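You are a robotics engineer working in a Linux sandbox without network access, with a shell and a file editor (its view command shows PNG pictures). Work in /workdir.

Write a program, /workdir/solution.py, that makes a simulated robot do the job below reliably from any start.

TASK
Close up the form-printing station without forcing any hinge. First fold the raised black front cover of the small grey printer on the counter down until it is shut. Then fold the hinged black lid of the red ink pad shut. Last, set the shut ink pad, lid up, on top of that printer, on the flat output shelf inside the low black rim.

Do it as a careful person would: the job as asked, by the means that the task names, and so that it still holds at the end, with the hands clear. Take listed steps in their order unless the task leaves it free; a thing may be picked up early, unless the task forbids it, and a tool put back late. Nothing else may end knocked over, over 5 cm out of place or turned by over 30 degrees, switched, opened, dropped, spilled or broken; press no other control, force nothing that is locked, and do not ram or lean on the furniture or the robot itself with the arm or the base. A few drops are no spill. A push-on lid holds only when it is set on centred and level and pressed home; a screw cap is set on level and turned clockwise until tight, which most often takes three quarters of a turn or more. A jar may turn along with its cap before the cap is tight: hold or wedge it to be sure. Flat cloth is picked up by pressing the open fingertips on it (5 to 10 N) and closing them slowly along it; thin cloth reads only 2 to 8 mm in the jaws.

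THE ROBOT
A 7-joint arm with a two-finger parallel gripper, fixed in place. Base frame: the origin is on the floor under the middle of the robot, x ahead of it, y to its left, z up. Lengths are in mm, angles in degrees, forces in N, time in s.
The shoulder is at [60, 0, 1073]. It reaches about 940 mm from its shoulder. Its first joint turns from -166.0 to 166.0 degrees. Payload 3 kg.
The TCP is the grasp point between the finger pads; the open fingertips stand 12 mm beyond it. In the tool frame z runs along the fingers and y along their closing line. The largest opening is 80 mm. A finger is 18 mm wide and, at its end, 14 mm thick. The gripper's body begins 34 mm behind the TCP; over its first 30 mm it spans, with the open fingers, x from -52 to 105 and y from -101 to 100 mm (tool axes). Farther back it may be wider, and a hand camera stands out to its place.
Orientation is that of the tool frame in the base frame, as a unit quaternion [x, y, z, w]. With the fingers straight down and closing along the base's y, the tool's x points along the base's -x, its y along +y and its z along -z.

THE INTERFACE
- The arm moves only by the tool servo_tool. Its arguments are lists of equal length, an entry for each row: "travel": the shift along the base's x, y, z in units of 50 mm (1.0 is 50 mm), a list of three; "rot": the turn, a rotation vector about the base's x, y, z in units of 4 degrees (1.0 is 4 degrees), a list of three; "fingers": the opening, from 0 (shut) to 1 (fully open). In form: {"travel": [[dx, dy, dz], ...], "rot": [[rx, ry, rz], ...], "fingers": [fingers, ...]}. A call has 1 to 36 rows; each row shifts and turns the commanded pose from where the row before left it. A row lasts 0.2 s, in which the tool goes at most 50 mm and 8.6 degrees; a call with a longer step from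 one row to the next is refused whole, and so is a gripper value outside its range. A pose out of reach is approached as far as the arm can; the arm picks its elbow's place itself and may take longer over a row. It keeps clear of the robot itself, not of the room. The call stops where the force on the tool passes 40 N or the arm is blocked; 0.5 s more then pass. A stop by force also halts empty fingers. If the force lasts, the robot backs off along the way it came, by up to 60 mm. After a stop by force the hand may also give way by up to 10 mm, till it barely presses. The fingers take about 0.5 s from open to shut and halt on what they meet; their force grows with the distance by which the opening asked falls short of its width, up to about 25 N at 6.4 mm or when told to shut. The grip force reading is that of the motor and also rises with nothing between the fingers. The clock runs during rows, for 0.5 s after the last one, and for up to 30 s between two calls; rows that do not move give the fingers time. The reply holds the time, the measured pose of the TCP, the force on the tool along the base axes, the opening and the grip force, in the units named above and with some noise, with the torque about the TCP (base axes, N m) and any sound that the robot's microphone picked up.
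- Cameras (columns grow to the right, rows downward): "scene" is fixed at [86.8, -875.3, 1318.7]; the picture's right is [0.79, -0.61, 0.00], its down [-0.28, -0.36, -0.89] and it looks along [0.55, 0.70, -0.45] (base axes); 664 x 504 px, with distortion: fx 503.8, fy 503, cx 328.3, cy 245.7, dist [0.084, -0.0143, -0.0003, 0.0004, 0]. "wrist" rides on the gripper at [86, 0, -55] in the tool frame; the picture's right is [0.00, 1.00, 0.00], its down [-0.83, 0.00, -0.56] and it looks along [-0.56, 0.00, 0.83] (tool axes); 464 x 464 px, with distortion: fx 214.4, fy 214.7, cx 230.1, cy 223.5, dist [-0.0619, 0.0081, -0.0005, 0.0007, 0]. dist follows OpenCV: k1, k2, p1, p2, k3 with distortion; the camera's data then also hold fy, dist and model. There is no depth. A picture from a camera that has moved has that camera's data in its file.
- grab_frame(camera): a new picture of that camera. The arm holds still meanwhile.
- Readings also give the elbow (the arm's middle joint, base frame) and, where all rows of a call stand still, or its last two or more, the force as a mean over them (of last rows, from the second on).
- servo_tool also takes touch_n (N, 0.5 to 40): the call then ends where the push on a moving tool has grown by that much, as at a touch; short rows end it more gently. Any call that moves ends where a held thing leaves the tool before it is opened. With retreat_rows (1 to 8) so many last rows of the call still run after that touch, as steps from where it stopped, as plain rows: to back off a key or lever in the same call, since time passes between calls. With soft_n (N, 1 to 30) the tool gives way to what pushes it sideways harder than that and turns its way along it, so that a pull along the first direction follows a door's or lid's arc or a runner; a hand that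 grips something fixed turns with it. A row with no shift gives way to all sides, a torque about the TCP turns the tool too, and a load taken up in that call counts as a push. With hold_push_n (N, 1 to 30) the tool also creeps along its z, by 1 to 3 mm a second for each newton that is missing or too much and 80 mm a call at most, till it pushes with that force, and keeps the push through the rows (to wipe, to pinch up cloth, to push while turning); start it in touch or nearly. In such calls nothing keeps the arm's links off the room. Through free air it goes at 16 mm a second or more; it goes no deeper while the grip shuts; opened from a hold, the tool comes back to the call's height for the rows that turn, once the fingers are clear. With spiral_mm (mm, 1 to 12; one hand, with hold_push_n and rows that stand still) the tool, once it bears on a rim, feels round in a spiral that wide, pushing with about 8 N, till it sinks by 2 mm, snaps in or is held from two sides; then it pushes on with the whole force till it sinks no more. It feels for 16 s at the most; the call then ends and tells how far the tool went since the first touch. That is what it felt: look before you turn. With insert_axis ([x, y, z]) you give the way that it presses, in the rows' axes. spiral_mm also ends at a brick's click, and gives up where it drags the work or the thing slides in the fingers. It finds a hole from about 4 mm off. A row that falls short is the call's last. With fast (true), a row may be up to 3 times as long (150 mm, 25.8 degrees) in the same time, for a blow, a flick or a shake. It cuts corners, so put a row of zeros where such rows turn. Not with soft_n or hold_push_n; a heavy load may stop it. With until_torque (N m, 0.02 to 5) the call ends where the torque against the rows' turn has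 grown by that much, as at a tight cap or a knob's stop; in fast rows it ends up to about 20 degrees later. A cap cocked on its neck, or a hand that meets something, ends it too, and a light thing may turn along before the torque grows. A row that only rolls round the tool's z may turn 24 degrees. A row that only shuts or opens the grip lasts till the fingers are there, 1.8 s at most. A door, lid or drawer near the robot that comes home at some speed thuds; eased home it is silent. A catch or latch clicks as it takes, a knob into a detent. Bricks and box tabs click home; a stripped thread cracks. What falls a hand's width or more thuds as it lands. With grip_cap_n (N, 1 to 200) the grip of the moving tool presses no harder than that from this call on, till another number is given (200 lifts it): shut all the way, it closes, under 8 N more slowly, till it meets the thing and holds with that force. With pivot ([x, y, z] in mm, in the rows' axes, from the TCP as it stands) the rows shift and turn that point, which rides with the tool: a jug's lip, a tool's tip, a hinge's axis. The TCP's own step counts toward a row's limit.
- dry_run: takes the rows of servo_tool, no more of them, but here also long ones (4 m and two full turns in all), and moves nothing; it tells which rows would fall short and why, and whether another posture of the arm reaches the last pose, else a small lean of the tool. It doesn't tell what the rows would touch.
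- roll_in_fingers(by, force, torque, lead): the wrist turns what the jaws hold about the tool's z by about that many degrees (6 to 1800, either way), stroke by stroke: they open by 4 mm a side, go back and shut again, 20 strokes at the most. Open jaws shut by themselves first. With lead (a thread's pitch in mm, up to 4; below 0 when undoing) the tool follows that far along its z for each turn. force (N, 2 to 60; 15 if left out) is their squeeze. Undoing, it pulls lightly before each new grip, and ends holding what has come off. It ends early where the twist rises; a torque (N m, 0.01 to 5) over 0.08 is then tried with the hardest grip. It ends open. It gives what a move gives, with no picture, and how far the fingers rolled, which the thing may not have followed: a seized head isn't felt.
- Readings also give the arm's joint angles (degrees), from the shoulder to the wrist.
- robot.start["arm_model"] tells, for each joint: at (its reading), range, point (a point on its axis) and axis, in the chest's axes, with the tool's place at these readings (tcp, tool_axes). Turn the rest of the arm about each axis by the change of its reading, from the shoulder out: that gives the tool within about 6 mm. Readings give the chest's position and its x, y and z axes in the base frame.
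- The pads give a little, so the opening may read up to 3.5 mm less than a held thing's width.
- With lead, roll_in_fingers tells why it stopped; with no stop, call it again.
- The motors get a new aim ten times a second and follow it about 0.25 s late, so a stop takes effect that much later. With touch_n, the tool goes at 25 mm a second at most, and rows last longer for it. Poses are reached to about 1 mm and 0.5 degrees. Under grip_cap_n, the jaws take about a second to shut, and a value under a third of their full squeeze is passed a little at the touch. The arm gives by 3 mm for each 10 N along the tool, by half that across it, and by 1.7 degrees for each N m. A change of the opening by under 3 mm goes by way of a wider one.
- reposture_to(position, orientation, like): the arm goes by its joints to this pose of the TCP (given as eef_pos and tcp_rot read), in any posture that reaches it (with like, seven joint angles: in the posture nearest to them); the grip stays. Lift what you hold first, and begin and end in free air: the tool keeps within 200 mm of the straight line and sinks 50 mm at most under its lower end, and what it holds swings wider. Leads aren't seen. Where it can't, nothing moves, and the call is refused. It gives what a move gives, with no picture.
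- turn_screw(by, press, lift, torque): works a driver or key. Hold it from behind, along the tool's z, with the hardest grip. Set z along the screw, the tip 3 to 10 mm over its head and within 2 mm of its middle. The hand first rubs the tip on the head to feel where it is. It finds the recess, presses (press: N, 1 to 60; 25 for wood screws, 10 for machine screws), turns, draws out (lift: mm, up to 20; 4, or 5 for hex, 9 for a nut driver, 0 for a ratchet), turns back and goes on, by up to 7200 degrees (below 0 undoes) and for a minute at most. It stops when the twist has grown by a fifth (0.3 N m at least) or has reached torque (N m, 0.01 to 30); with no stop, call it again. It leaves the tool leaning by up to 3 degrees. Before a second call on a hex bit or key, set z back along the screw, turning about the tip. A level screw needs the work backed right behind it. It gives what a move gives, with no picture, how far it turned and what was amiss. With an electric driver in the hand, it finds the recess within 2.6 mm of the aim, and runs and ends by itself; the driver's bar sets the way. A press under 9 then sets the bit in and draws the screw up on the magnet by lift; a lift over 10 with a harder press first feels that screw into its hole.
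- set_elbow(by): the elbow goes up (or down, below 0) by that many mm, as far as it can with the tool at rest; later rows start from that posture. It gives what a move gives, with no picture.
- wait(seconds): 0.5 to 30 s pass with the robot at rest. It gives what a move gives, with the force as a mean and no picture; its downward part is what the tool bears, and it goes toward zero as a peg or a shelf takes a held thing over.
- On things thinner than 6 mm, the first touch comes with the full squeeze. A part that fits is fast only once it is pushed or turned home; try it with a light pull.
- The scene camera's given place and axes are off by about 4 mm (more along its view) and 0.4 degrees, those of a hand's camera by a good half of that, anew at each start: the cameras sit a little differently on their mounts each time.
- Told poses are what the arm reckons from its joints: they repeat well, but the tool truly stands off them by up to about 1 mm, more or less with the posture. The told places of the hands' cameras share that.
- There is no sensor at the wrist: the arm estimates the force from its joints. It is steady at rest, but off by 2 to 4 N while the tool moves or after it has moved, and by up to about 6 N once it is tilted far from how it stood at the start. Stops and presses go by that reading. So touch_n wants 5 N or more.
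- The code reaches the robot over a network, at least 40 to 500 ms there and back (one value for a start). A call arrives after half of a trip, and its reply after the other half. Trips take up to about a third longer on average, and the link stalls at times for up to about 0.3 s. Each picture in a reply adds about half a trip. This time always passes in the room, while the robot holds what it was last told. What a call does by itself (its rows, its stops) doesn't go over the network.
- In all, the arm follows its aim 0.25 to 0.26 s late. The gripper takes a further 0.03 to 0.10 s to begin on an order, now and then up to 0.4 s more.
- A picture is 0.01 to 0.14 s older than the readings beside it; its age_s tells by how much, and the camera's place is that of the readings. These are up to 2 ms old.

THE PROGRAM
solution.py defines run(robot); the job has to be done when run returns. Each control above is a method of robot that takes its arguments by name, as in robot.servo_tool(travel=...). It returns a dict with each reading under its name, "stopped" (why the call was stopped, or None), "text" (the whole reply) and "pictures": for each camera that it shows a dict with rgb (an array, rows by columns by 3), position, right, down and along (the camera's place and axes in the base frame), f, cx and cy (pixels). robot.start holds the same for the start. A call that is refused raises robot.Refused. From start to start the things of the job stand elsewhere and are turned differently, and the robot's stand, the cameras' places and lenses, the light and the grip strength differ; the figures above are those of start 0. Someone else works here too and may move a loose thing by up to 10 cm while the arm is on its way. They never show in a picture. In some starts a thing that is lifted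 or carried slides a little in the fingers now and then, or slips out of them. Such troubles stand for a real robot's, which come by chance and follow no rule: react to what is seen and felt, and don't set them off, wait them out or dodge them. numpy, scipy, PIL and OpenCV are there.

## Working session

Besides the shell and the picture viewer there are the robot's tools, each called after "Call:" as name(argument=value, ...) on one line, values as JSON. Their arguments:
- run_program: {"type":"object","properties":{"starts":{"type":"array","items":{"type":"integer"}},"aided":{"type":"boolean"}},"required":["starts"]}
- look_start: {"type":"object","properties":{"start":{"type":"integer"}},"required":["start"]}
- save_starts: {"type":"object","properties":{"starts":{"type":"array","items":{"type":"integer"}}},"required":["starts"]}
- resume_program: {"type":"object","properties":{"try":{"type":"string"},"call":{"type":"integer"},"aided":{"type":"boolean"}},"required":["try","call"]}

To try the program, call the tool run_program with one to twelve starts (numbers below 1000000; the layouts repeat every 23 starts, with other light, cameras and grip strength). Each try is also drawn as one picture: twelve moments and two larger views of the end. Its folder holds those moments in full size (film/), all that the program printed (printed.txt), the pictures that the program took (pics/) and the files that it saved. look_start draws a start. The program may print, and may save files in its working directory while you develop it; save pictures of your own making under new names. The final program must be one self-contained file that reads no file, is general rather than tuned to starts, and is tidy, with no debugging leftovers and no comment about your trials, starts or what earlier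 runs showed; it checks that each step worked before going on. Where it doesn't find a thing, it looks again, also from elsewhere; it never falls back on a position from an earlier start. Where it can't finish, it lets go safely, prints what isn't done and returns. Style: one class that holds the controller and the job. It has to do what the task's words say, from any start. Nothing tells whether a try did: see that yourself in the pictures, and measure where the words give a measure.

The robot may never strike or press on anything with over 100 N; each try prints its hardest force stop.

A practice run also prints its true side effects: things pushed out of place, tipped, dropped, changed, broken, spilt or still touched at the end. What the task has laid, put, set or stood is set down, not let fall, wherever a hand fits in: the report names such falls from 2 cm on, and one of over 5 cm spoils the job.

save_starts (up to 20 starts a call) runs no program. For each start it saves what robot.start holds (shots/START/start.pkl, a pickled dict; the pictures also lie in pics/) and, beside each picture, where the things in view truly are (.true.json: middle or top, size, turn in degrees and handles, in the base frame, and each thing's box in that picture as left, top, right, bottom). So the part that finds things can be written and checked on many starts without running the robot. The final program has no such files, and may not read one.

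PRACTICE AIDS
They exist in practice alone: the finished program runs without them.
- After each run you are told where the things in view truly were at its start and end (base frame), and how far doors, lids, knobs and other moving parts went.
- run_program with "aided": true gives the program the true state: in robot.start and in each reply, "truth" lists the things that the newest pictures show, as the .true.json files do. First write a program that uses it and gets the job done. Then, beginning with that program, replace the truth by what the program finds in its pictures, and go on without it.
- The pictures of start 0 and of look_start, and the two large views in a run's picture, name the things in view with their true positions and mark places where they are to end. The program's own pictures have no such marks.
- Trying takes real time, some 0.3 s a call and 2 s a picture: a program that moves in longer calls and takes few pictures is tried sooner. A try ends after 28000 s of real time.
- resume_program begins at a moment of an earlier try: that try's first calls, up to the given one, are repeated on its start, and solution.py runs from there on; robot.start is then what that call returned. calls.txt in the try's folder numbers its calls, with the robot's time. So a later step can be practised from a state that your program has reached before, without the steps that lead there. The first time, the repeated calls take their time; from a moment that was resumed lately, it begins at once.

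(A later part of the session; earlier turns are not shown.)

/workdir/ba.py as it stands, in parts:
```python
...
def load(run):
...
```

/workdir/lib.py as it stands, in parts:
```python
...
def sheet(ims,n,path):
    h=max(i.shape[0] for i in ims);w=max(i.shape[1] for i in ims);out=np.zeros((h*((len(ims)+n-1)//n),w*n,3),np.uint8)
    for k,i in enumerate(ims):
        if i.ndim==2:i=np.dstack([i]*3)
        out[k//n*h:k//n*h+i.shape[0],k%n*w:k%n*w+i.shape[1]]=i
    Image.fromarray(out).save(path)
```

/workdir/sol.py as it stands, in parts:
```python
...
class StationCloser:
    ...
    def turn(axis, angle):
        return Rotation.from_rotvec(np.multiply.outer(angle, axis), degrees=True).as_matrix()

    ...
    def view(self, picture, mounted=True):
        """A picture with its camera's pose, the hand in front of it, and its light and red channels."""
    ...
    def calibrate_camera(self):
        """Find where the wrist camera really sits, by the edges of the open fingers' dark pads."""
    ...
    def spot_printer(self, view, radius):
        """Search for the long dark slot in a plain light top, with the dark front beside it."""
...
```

```bash
cd /workdir && cat dbg.py && cat pv.py && cat t_plan.py && cat t_pr.py && cat lib.py | head -60; ls runs shots
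```

```text
# ---- development wrapper
import pickle as _pk, time as _tm
np.set_printoptions(precision=1, suppress=True, linewidth=220, legacy='1.25')
import builtins as _b
_log=open('log.txt','w')
def _p(*a): _b.print(*a,file=_log,flush=True)
class Dbg(StationCloser):
    def __init__(s, robot):
        super().__init__(robot); s.T = {}; s.views = []; s.upd(robot.start); s.lastpad=None
    def upd(s, r):
        for t in r.get('truth') or []: s.T[t['name']] = t
    def tp(s):
        p = s.T.get('ink pad')
        if not p: return ''
        yaw = np.degrees(np.arctan2(s.axes[1, 0], s.axes[0, 0]))
        return f"TRUE pad {s.axes.T@(np.array(p['centre'])-s.origin)} yaw {(p['yaw']-yaw+180)%360-180:.0f} tilt {p['tilt']} lid {s.T.get('ink pad lid',{}).get('now')} cov {s.T.get('printer cover',{}).get('now')}"
    def follow(s, path, rest=1, **k):
        r = super().follow(path, rest, **k); s.upd(s.reading); d = s.reading
        _p(f"  t{d['time']} n{len(path)} {k or ''} at {s.pose()[0]} err {s.pose()[0]-path[-1][0]} F {s.axes.T@d['contact_force']} gap {d['finger_gap']} q {np.round(d['joint angles']).astype(int)} {s.tp()} {'HEARD '+str(d['heard']) if d.get('heard') else ''} {'STOP '+r[:90] if r else ''}")
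        return r
    def snap(s):
        g = s.robot.grab_frame(camera='wrist'); s.upd(g); p = g['pictures']['wrist']
        s.views.append(dict(picture=p, reading={k: v for k, v in s.reading.items() if k not in ('pictures', 'truth')}, origin=s.origin, axes=s.axes, truth=dict(s.T), pad=s.pad, held=s.held, tag=s.tag))
        return s.view(p)
    tag=''
    def set_frame(s, origin, yaw):
        super().set_frame(origin, yaw)
        c = s.T.get('printer cover'); sh = s.T.get('printer output shelf')
        _p('frame', s.origin, round(np.degrees(np.arctan2(s.axes[1, 0], s.axes[0, 0])),2), 'mount', s.mount[0], ('TRUE pivot', s.axes.T@(np.array(c['pivot'])-s.origin), sh and sh['yaw']) if c else '')
    def spot_printer(s,*a):
        r=super().spot_printer(*a);_p('spot_printer',r);return r
    def spot_pad(s, *a):
        r = super().spot_pad(*a); _p('spot_pad', r, s.tp()); s.views[-1]['tag']='spot'; s.views[-1]['fit']=r; s.views[-1]['around']=a[1]; return r
    def pad_stayed(s, tol):
        s.keep=None
        r = super().pad_stayed(tol); _p('stayed', bool(r), s.keep, s.tp()); s.views[-1]['tag']='stay'; s.views[-1]['fit']=s.keep; return r
    def fit_pad(s,*a):
        s.keep=super().fit_pad(*a);return s.keep
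    def first_workable(s, o, gap):
        t=_tm.process_time(); r = super().first_workable(o, gap)
        if not r or 'how' in r or 'worth' in r: _p('plan', r and {k: v for k, v in r.items() if k not in ('poses', 'way')}, round(_tm.process_time()-t,1),'s')
        return r
    def plan_grasp(s, g, p):
        t=_tm.process_time(); r = super().plan_grasp(g, p)
        _p('grasp', r and (r['position'], r['rotation'][:,2], r['rotation'][:,0], r['spot'][0], round(float(r['room']),1)), 'best room', round(float(max(x['room'] for x in s.grasps(g,p))),1), round(_tm.process_time()-t,1),'s'); return r
    def fold(s, flap, plan, slack):
        r = super().fold(flap, plan, slack); _p('fold', r, 'shut pose', plan['poses'][-1][0]); return r
def run(robot):
    j = Dbg(robot)
    try: j.work()
    finally: _pk.dump(j.views, open('views.pkl', 'wb'))
from lib import *
import sol,types,sys,glob,itertools,time,os
from sol import UP
np.set_printoptions(legacy='1.25')
def views(run):
    s=run.split('start')[1];f=f'runs/{run}/start.pkl'
    d=pickle.load(open(f if os.path.exists(f) else f'shots/{s}/start.pkl','rb'))
    J=sol.StationCloser(types.SimpleNamespace(start=d));J.calibrate_camera();seen=[]
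    for k,v in enumerate(pickle.load(open(f'runs/{run}/views.pkl','rb'))):
        J.reading=v['reading'];J.origin,J.axes=np.zeros(3),np.eye(3);J.set_frame(v['origin'],np.degrees(np.arctan2(v['axes'][1,0],v['axes'][0,0])))
        T=v['truth'];p=T.get('ink pad');tp=None;J.cover_angle=T.get('printer cover',{}).get('now',80)
        if p:
            f=J.axes.T@(np.array(p['centre'])-J.origin);f[2]-=6
            tp=dict(foot=f,yaw=p['yaw']-np.degrees(np.arctan2(J.axes[1,0],J.axes[0,0])),angle=max(0,round(T['ink pad lid']['now'],1)))
        key=np.r_[J.pose()[0],J.pose()[1].ravel()*100,tp['foot'] if tp else [0]*3,tp['angle'] if tp else 0]
        if any(abs(key-q).max()<4 for q in seen):continue
        seen.append(key)
        yield k,J,J.view(v['picture']),tp,v
def draw(J,view,pads,sc=1.5,crop=None):
    im=cv2.resize(view['rgb'],None,fx=sc,fy=sc,interpolation=cv2.INTER_CUBIC);im=(255*(im/255.)**.7).astype(np.uint8)
    for pad,col in pads:
        if not pad: continue
        B=J.pad_boxes(pad);O=[J.edges(view,B,(),True)[0].reshape(-1,3)]
        for u,w in (J.project(view,np.concatenate(O))+.5)*sc-.5: cv2.circle(im,(int(round(u)),int(round(w))),1,col,-1)
    if crop:
        u,w=(J.project(view,pads[0][0]['foot']+20*UP)*sc).astype(int).clip(0,int(464*sc));im=np.pad(im,((crop,crop),(crop,crop),(0,0)))[w:w+2*crop,u:u+2*crop].copy()
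    return im
def err(f,tp):
    if not f:return 'None'
    return f"{(f['foot']-tp['foot'])[:2]} yaw {(f['yaw']-tp['yaw']+(180 if tp['angle'] else 90))%(360 if tp['angle'] else 180)-(180 if tp['angle'] else 90):.1f} ang {f['angle']:.0f}/{tp['angle']:.0f} share {f['share']:.2f}"
if __name__=='__main__':
  for run in sys.argv[1:]:
    for k,J,view,tp,v in views(run):
        if not tp or not J.visible(view,tp['foot'][None])[0]:continue
        if np.linalg.norm(view['place']-tp['foot'])>440:continue
        print(run,k,v['tag'],'cam',view['place']-tp['foot'],'| spot',err(J.spot_pad(view,sol.FREE_COUNTER if tp['foot'][2]<900 else sol.PRINTER_TOP),tp),'| fit',err(J.fit_pad(view,tp,8),tp))
from lib import *
import sol,types,time,sys
from t_pr import truth
from sol import UP,Y
from scipy.spatial.transform import Rotation as Ro
class Fake:
    Refused=KeyError
    def __init__(s,d):s.start=d
def teleport(J,path):
    q=J.rehearse(J.joints(),path,False);assert q is not None
    p,R=path[-1];J.reading=dict(J.reading,eef_pos=J.origin+J.axes@p,tcp_rot=Ro.from_matrix(J.axes@R).as_quat());J.reading['joint angles']=q
def job(s):
    d=pickle.load(open(f'shots/{s}/start.pkl','rb'));o,yaw,T=truth(s)
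    J=sol.StationCloser(Fake(d));J.set_frame(o,yaw);J.gap=0
    def follow(path,rest=1,**k):teleport(J,path)
    J.follow=follow;J.snap=lambda:True
    p=T['ink pad'];f=J.axes.T@(np.array(p['centre'])-o);f[2]=760
    return J,dict(foot=f,yaw=p['yaw']-yaw,angle=105)
np.set_printoptions(legacy='1.25')
if __name__=='__main__':
  for s in map(int,sys.argv[1:]):
    J,pad=job(s);t=time.time()
    print(s,pad['foot'],(pad['yaw']+180)%360-180,'survey',J.look(np.array([-20,-70,931]),np.array([-20,-200,1180.]),[-90]))
    J.cover_angle=100;a=np.linspace(115,0,13);P=J.first_workable(J.fold_options(J.cover(),a,[66]*13,[(-110,0)],[]),0)
    print('   cover',P['room'],P['how'],len(P['way']),round(time.time()-t,1));teleport(J,P['way']+J.chain(P['poses']+[J.backed(P['poses'][-1],45)],20));J.cover_angle=0
    J.look(sol.FREE_COUNTER,sol.FREE_COUNTER+[0,-65,240]);J.pad=pad;t=time.time()
    a=np.linspace(109,0,13);P=J.first_workable(J.fold_options(J.lid(pad),a,np.interp(a,[0,45,105],[44,46,64]),[(0,0),(-30,4),(30,4)],[J.flap_box(J.cover(),0)]),0)
    print('   lid',P and (P['room'],P['how'],len(P['way'])),round(time.time()-t,1))
    if P:teleport(J,P['way']+J.chain(P['poses']+[J.backed(P['poses'][-1],45)],20))
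    pad['angle']=0;J.look(sol.FREE_COUNTER,sol.FREE_COUNTER+[0,-65,240]);t=time.time();G=J.grips();g=J.plan_grasp(G,pad)
    sh=lambda g:g and (round(g['room'],1),g['position'],g['rotation'][:,2].round(2).tolist(),g['spot'][0],len(g['way']))
    print('   grasp',len(G),sh(g),round(time.time()-t,1))
    if not g:
        J.pad_stayed=lambda t:True;mv=J.shift;J.shift=lambda o,st,**k:(mv(o,st),k.get('touch_n'))[1]
        J.slide_pad(G,pad);print('   slid',J.pad['foot'],round(time.time()-t,1));J.look(sol.FREE_COUNTER,sol.FREE_COUNTER+[0,-65,240]);print('   grasp',sh(J.plan_grasp(G,J.pad)),max(x['room'] for x in J.grasps(G,J.pad)))
from lib import *
import sol,os,time,types
def truth(s):
    T={}
    for c in('scene','wrist'):
        for t in json.load(open(f'shots/{s}/pics/000_{c}.true.json'))['things']: T[t['name']]=t
    o=np.array(T['printer cover']['pivot']);o[2]=0
    return o,T['printer output shelf']['yaw'],T
if __name__=='__main__':
  for s in sorted(map(int,os.listdir('shots'))):
    d=pickle.load(open(f'shots/{s}/start.pkl','rb'));o,yaw,T=truth(s)
    J=sol.StationCloser(types.SimpleNamespace(start=d));row=f'{s:3d}'
    for c in('scene','wrist'):
        t=time.time();f=J.spot_printer(J.view(d['pictures'][c]))
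        row+=f' | {c} share {f[0]:.2f} ncc {f[3]:.2f} err {str((f[1]-o)@J.turn(sol.UP,yaw))[:24]:24s} {(f[2]-yaw+180)%360-180:6.1f} {time.time()-t:.1f}s'
    print(row,flush=True)
import numpy as np, cv2, pickle, json
from PIL import Image
np.set_printoptions(precision=1,suppress=True,linewidth=160)
class Cam:
    def __init__(s,p,S=np.eye(3),o=np.zeros(3)):
        s.rgb=p['rgb'];s.c=S.T@(np.array(p['position'])-o);s.R=np.stack([p['right'],p['down'],p['along']])@S
        s.K=np.array([[p['f'],0,p['cx']],[0,p['fy'],p['cy']],[0,0,1.]]);s.d=np.array(p['dist'],float)
    def proj(s,P):
        q=(np.asarray(P,float)-s.c)@s.R.T;z=np.maximum(q[...,2],1e-3);x=q[...,0]/z;y=q[...,1]/z;r=np.minimum(x*x+y*y,4);k1,k2,p1,p2,k3=s.d
        f=1+k1*r+k2*r*r
        return np.stack([s.K[0,0]*(x*f+2*p1*x*y+p2*(r+2*x*x))+s.K[0,2],s.K[1,1]*(y*f+p1*(r+2*y*y)+2*p2*x*y)+s.K[1,2]],-1)
    def ray(s,uv):
        n=cv2.undistortPointsIter(np.array(uv,float).reshape(-1,1,2),s.K,s.d,None,None,(3,30,1e-8)).reshape(-1,2)
        r=np.c_[n,np.ones(len(n))]@s.R;return r/np.linalg.norm(r,axis=1,keepdims=True)
    def plane(s,uv,ax,v):
        r=s.ray(uv);return s.c+r*((v-s.c[ax])/r[:,ax])[:,None]
    def ortho(s,ax,v,ra,rb,sc=2,grid=50,gain=1):
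        a=np.arange(ra[0],ra[1],1/sc);b=np.arange(rb[1],rb[0],-1/sc);A,B=np.meshgrid(a,b)
        L=[A,B];L.insert(ax,np.full_like(A,v));uv=s.proj(np.stack(L,-1)).astype(np.float32)
        im=cv2.remap(s.rgb,uv[...,0],uv[...,1],cv2.INTER_CUBIC)
        im=(255*(im/255.)**(1/gain)).astype(np.uint8)
        if grid:
            for x in range(int(np.ceil(ra[0]/grid))*grid,ra[1],grid):
                i=int((x-ra[0])*sc);im[::4,i]=(0,255,0);cv2.putText(im,str(x),(i+2,12),0,.4,(255,255,0))
            for y in range(int(np.ceil(rb[0]/grid))*grid+ (grid if rb[0]%grid==0 else 0),rb[1],grid):
                j=int((rb[1]-y)*sc);im[j,::4]=(0,255,0);cv2.putText(im,str(y),(2,j-2),0,.4,(255,255,0))
        return im
def tri(obs):
    A=np.zeros((3,3));b=np.zeros(3)
    for c,uv in obs:
        r=c.ray(uv)[0];M=np.eye(3)-np.outer(r,r);A+=M;b+=M@c.c
    P=np.linalg.solve(A,b);return P,[round(float(np.linalg.norm(c.proj(P)-uv)),1) for c,uv in obs]
def sheet(ims,n,path):
    h=max(i.shape[0] for i in ims);w=max(i.shape[1] for i in ims);out=np.zeros((h*((len(ims)+n-1)//n),w*n,3),np.uint8)
    for k,i in enumerate(ims):
        if i.ndim==2:i=np.dstack([i]*3)
        out[k//n*h:k//n*h+i.shape[0],k%n*w:k%n*w+i.shape[1]]=i
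    Image.fromarray(out).save(path)
runs:
002_start1
004_start0
005_start0
006_start5
007_start0
007_start12
007_start2
008_start0
008_start12
008_start2
008_start3
008_start6

shots:
0
1
10
11
12
13
14
15
16
17
18
19
2
20
21
22
23
24
25
3
4
46
47
5
6
7
8
9
```

View /workdir/start0/pics/000_scene.png

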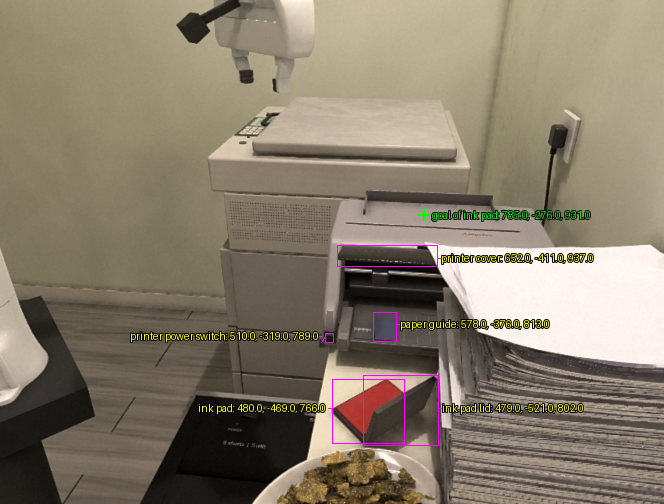

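```bash
cd /workdir && export OMP_NUM_THREADS=1 OPENBLAS_NUM_THREADS=1 && cat > t_pr.py <<'E'
from lib import *
import sol,os,time,types
def truth(s):
    T={}
    for c in('scene','wrist'):
        for t in json.load(open(f'shots/{s}/pics/000_{c}.true.json'))['things']: T[t['name']]=t
    o=np.array(T['printer cover']['pivot']);o[2]=0
    return o,T['printer output shelf']['yaw'],T
if __name__=='__main__':
  for s in sorted(map(int,os.listdir('shots'))):
    d=pickle.load(open(f'shots/{s}/start.pkl','rb'));o,yaw,T=truth(s)
    J=sol.StationCloser(types.SimpleNamespace(start=d));row=f'{s:3d}';J.calibrate_camera()
    for c in('wrist','scene'):
        t=time.time();f=J.spot_printer(J.view(d['pictures'][c],c=='wrist'),1000)
        row+=f' | {c} share {f[0]:.2f} '+(f'err {str((f[1]-o)@J.turn(sol.UP,yaw))[:24]:24s} {(f[2]-yaw+180)%360-180:6.1f} {time.time()-t:.1f}s' if f[1] is not None else '')
    print(row,flush=True)
E
python t_pr.py
```

```text
  0 | wrist share 1.00 err [-0.4  1.1  0. ]            0.3 3.9s | scene share 0.91 err [-2.5 11.3  0. ]            0.2 4.2s
  1 | wrist share 0.87 err [0.3 8.  0. ]              -0.2 3.2s | scene share 0.76 err [-30.2  14.6  -0. ]         0.6 3.8s
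  2 | wrist share 0.48 err [-168.6 -231.9    0. ]      0.7 2.5s | scene share 0.91 err [ 9.4 -3.3  0. ]           -0.6 4.1s
  3 | wrist share 1.00 err [-2.5 -0.1  0. ]            0.1 2.2s | scene share 0.45 err [-28.1 -49.9   0. ]         2.2 3.5s
  4 | wrist share 0.00 err [  6.8 -18.2   0. ]        -3.0 2.2s | scene share 1.00 err [-4.3  1.   0. ]            0.1 3.3s
  5 | wrist share 0.57 err [ -6.8 -14.1   0. ]        -1.6 2.0s | scene share 0.73 err [ 5.6 -9.4  0. ]            1.9 3.0s
  6 | wrist share 0.71 err [ -2.9 -58.    0. ]         0.7 3.2s | scene share 0.75 err [-30.3   6.    0. ]         0.9 4.1s
  7 | wrist share 0.98 err [-1.7 -0.1  0. ]            0.0 3.2s | scene share 0.89 err [20.8 -8.6  0. ]           -1.2 3.2s
  8 | wrist share 0.56 err [ -3.7 -48.5  -0. ]         1.9 3.0s | scene share 0.68 err [-16.4   3.9   0. ]        -0.3 3.2s
  9 | wrist share 1.00 err [-2.7 -2.7  0. ]            0.2 2.4s | scene share 0.87 err [ 15.6 -13.7   0. ]         1.0 3.2s
 10 | wrist share 0.94 err [-1.5 -0.3  0. ]            0.2 3.3s | scene share 0.46 err [-22.8 -12.8   0. ]         3.0 3.5s
 11 | wrist share 1.00 err [ 1.8 -2.6  0. ]           -0.2 2.8s | scene share 0.91 err [-19.5   9.    0. ]         1.1 3.4s
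 12 | wrist share 1.00 err [ 5.2 -4.9  0. ]           -0.1 2.7s | scene share 0.94 err [ 20.1 -13.9   0. ]        -0.6 3.8s
 13 | wrist share 0.59 err [ -1.7 -68.8   0. ]        -0.5 3.2s | scene share 0.81 err [-31.5  27.4   0. ]         1.7 3.8s
 14 | wrist share 0.80 err [1146.1 -337.4    0. ]    -91.3 3.0s | scene share 0.37 err [ 17.7 -65.7   0. ]        -1.6 4.0s
 15 | wrist share 0.80 err [207.  462.3   0. ]        -3.7 2.8s | scene share 0.19 err [ 450.3 -265.5    0. ]      1.5 3.8s
 16 | wrist share 0.93 err [0.4 0.9 0. ]              -0.4 3.5s | scene share 0.71 err [0.4 5.7 0. ]               0.1 4.8s
 17 | wrist share 0.26 err [-602.3 -397.1    0. ]     90.0 5.6s | scene share 0.87 err [-16.5 -20.7   0. ]         0.5 5.3s
 18 | wrist share 1.00 err [ 0.3 -0.2  0. ]           -0.3 3.6s | scene share 0.93 err [6.7 5.9 0. ]               2.0 5.0s
 19 | wrist share 0.29 err [-144.5 -201.5    0. ]      0.2 4.0s | scene share 0.78 err [ 0.7 -6.3  0. ]            0.1 4.6s
 20 | wrist share 0.40 err [649.5  42.3   0. ]        -9.3 2.3s | scene share 0.81 err [-34.8  24.2   0. ]        -0.5 3.8s
 21 | wrist share 1.00 err [0.1 6.  0. ]              -0.2 3.2s | scene share 0.95 err [ 6.9 -0.2  0. ]            1.5 3.7s
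 22 | wrist share 1.00 err [-1.3 -0.1  0. ]            0.0 2.9s | scene share 0.79 err [20.7 -6.6  0. ]           -0.0 3.4s
 23 | wrist share 0.54 err [12.6 -9.5  0. ]            0.8 3.3s | scene share 0.33 err [ 680.  -159.9    0. ]      0.4 3.5s
 24 | wrist share 1.00 err [ 1.3 -0.4  0. ]            0.1 2.6s | scene share 0.46 err [  3.6 -58.8   0. ]        -3.1 3.3s
 25 | wrist share 0.18 err [-523.3 -415.1    0. ]     89.2 3.0s | scene share 0.96 err [12.6 -4.4  0. ]            0.6 3.3s
 46 | wrist share 1.00 err [0.3 2.4 0. ]              -0.0 2.5s | scene share 0.88 err [16.6 -1.6  0. ]           -0.1 3.3s
 47 | wrist share 1.00 err [-0.3 -0.2  0. ]            0.0 2.7s | scene share 0.69 err [ 35.5 -24.7   0. ]        -0.9 3.6s
```

```bash
cd /workdir && export OMP_NUM_THREADS=1 OPENBLAS_NUM_THREADS=1 && cat > t12.py <<'E'
from lib import *
import sol,os,types
from t_pr import truth
ims=[]
for s in sorted(map(int,os.listdir('shots'))):
    d=pickle.load(open(f'shots/{s}/start.pkl','rb'));o,yaw,T=truth(s)
    J=sol.StationCloser(types.SimpleNamespace(start=d));R=J.turn(sol.UP,yaw);sc=d['pictures']['scene']
    print(s,'base',(-o)@R,round(yaw),'scenecam',(sc['position']-o)@R,np.round(np.array(sc['along'])@R,2).tolist(),'tcp',(np.array(d['eef_pos'])-o)@R, 'o',o[:2])
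    if s in(14,15,23):
        ims+=[cv2.resize(d['pictures'][c]['rgb'],None,fx=.8,fy=.8) for c in('scene','wrist')]
sheet(ims,2,'v/a.png')
E
python t12.py
```

```text
0 base [ 224.2 -750.2    0. ] -135 scenecam [ 781.7  -69.9 1318.7] [-0.89, -0.11, -0.45] tcp [  64.  -260.9 1207. ] o [ 689. -372.]
1 base [ 374. -800.    0.] -90 scenecam [1207.3 -310.1 1396.8] [-0.93, 0.12, -0.35] tcp [ -98.9 -521.  1218. ] o [800. 374.]
2 base [ 374. -800.    0.] -180 scenecam [ 812.1  -80.9 1337.5] [-0.88, -0.14, -0.45] tcp [  -6.5 -524.8 1142.2] o [ 374. -800.]
3 base [ 324.6 -750.2    0. ] -45 scenecam [1153.4  -47.5 1327.1] [-0.94, -0.11, -0.32] tcp [ 114.1 -363.7 1160.1] o [301. 760.]
4 base [ 173.9 -800.4    0. ] -45 scenecam [ 673.7 -494.2 1283.1] [-0.8, 0.46, -0.39] tcp [ 230.9 -244.4 1217.1] o [443. 689.]
5 base [ 423.6 -750.2    0. ] -135 scenecam [1572.3 -462.2 1534.9] [-0.92, 0.18, -0.34] tcp [ 439.7 -265.  1160.2] o [ 830. -231.]
6 base [ 324. -750.    0.] -90 scenecam [1147.7 -381.5 1458.7] [-0.9, 0.19, -0.4] tcp [ 185.8 -218.8 1139.1] o [750. 324.]
7 base [ 224.2 -750.2    0. ] -45 scenecam [ 668.4 -592.8 1185.6] [-0.75, 0.61, -0.26] tcp [ -52.1 -263.8 1154.2] o [372. 689.]
8 base [ 324. -750.    0.] 180 scenecam [ 956.7  -25.2 1233. ] [-0.94, -0.19, -0.29] tcp [ 480.2 -232.2 1172.8] o [ 324. -750.]
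9 base [ 324.6 -750.2    0. ] -45 scenecam [ 763.2 -538.3 1199.1] [-0.88, 0.39, -0.27] tcp [  40.4 -480.6 1159. ] o [301. 760.]
10 base [ 224. -750.    0.] -90 scenecam [1187.9  -62.  1338.9] [-0.95, -0.09, -0.31] tcp [ -76.7 -458.3 1232.4] o [750. 224.]
11 base [ 324.6 -750.2    0. ] -45 scenecam [ 721.2 -478.4 1244.5] [-0.84, 0.42, -0.34] tcp [  70.1 -342.2 1184.1] o [301. 760.]
12 base [ 324. -750.    0.] -90 scenecam [ 941.5 -468.6 1298.2] [-0.89, 0.33, -0.32] tcp [ 495.9 -362.9 1199.9] o [750. 324.]
13 base [ 224. -750.    0.] -90 scenecam [ 982.9 -717.7 1268.3] [-0.82, 0.52, -0.25] tcp [ 143.9 -346.9 1182.5] o [750. 224.]
14 base [ 323.9 -749.5    0. ] -45 scenecam [1316.6  -42.4 1348.8] [-0.95, -0.13, -0.29] tcp [ 524.3 -249.5 1152.8] o [301. 759.]
15 base [ 323.9 -749.5    0. ] -45 scenecam [ 829.5  -78.8 1218.4] [-0.94, -0.12, -0.32] tcp [ 268.  -267.7 1160.9] o [301. 759.]
16 base [ 273.7 -799.7    0. ] -45 scenecam [ 816.7   -2.  1189.1] [-0.91, -0.29, -0.29] tcp [ -64.3 -398.4 1224.5] o [372. 759.]
17 base [ 374. -750.    0.] 180 scenecam [-413.1 -883.6 1168.1] [0.58, 0.8, -0.16] tcp [-119.7 -498.3 1199.8] o [ 374. -750.]
18 base [ 323.9 -749.5    0. ] -45 scenecam [ 797.7 -203.3 1328.9] [-0.9, -0.01, -0.44] tcp [  49.9 -469.7 1185.8] o [301. 759.]
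19 base [ 323.9 -749.5    0. ] -45 scenecam [1123. -587. 1315.] [-0.92, 0.29, -0.28] tcp [ -87.4 -492.3 1155.3] o [301. 759.]
20 base [ 323.9 -749.5    0. ] -45 scenecam [ 897.3 -495.4 1234.9] [-0.88, 0.38, -0.28] tcp [ 451.4 -382.7 1144.1] o [301. 759.]
21 base [ 324. -800.    0.] -90 scenecam [ 795.5 -219.5 1339.5] [-0.89, -0.01, -0.45] tcp [  72.2 -484.7 1227.3] o [800. 324.]
22 base [ 224. -750.    0.] -90 scenecam [1108.6  -98.3 1417.3] [-0.91, -0.08, -0.4] tcp [  20.2 -240.9 1172.3] o [750. 224.]
23 base [ 224.2 -750.2    0. ] -135 scenecam [1761.2    4.7 1473.9] [-0.95, -0.12, -0.28] tcp [ 535.1 -299.5 1224.8] o [ 689. -372.]
24 base [ 374. -800.    0.] -90 scenecam [ 966.2  -13.5 1209. ] [-0.93, -0.25, -0.26] tcp [ 426.3 -335.6 1230.6] o [800. 374.]
25 base [ 374. -800.    0.] 180 scenecam [ 817.2 -291.  1300.5] [-0.92, 0.08, -0.39] tcp [   8.3 -480.7 1165.7] o [ 374. -800.]
46 base [ 224.2 -750.2    0. ] -135 scenecam [ 811.6  -91.9 1315.4] [-0.89, -0.1, -0.43] tcp [ 327.8 -323.6 1135.9] o [ 689. -372.]
47 base [ 374. -800.    0.] -90 scenecam [ 793.3 -360.6 1252.3] [-0.91, 0.22, -0.35] tcp [ 121.3 -318.4 1175.2] o [800. 374.]
```

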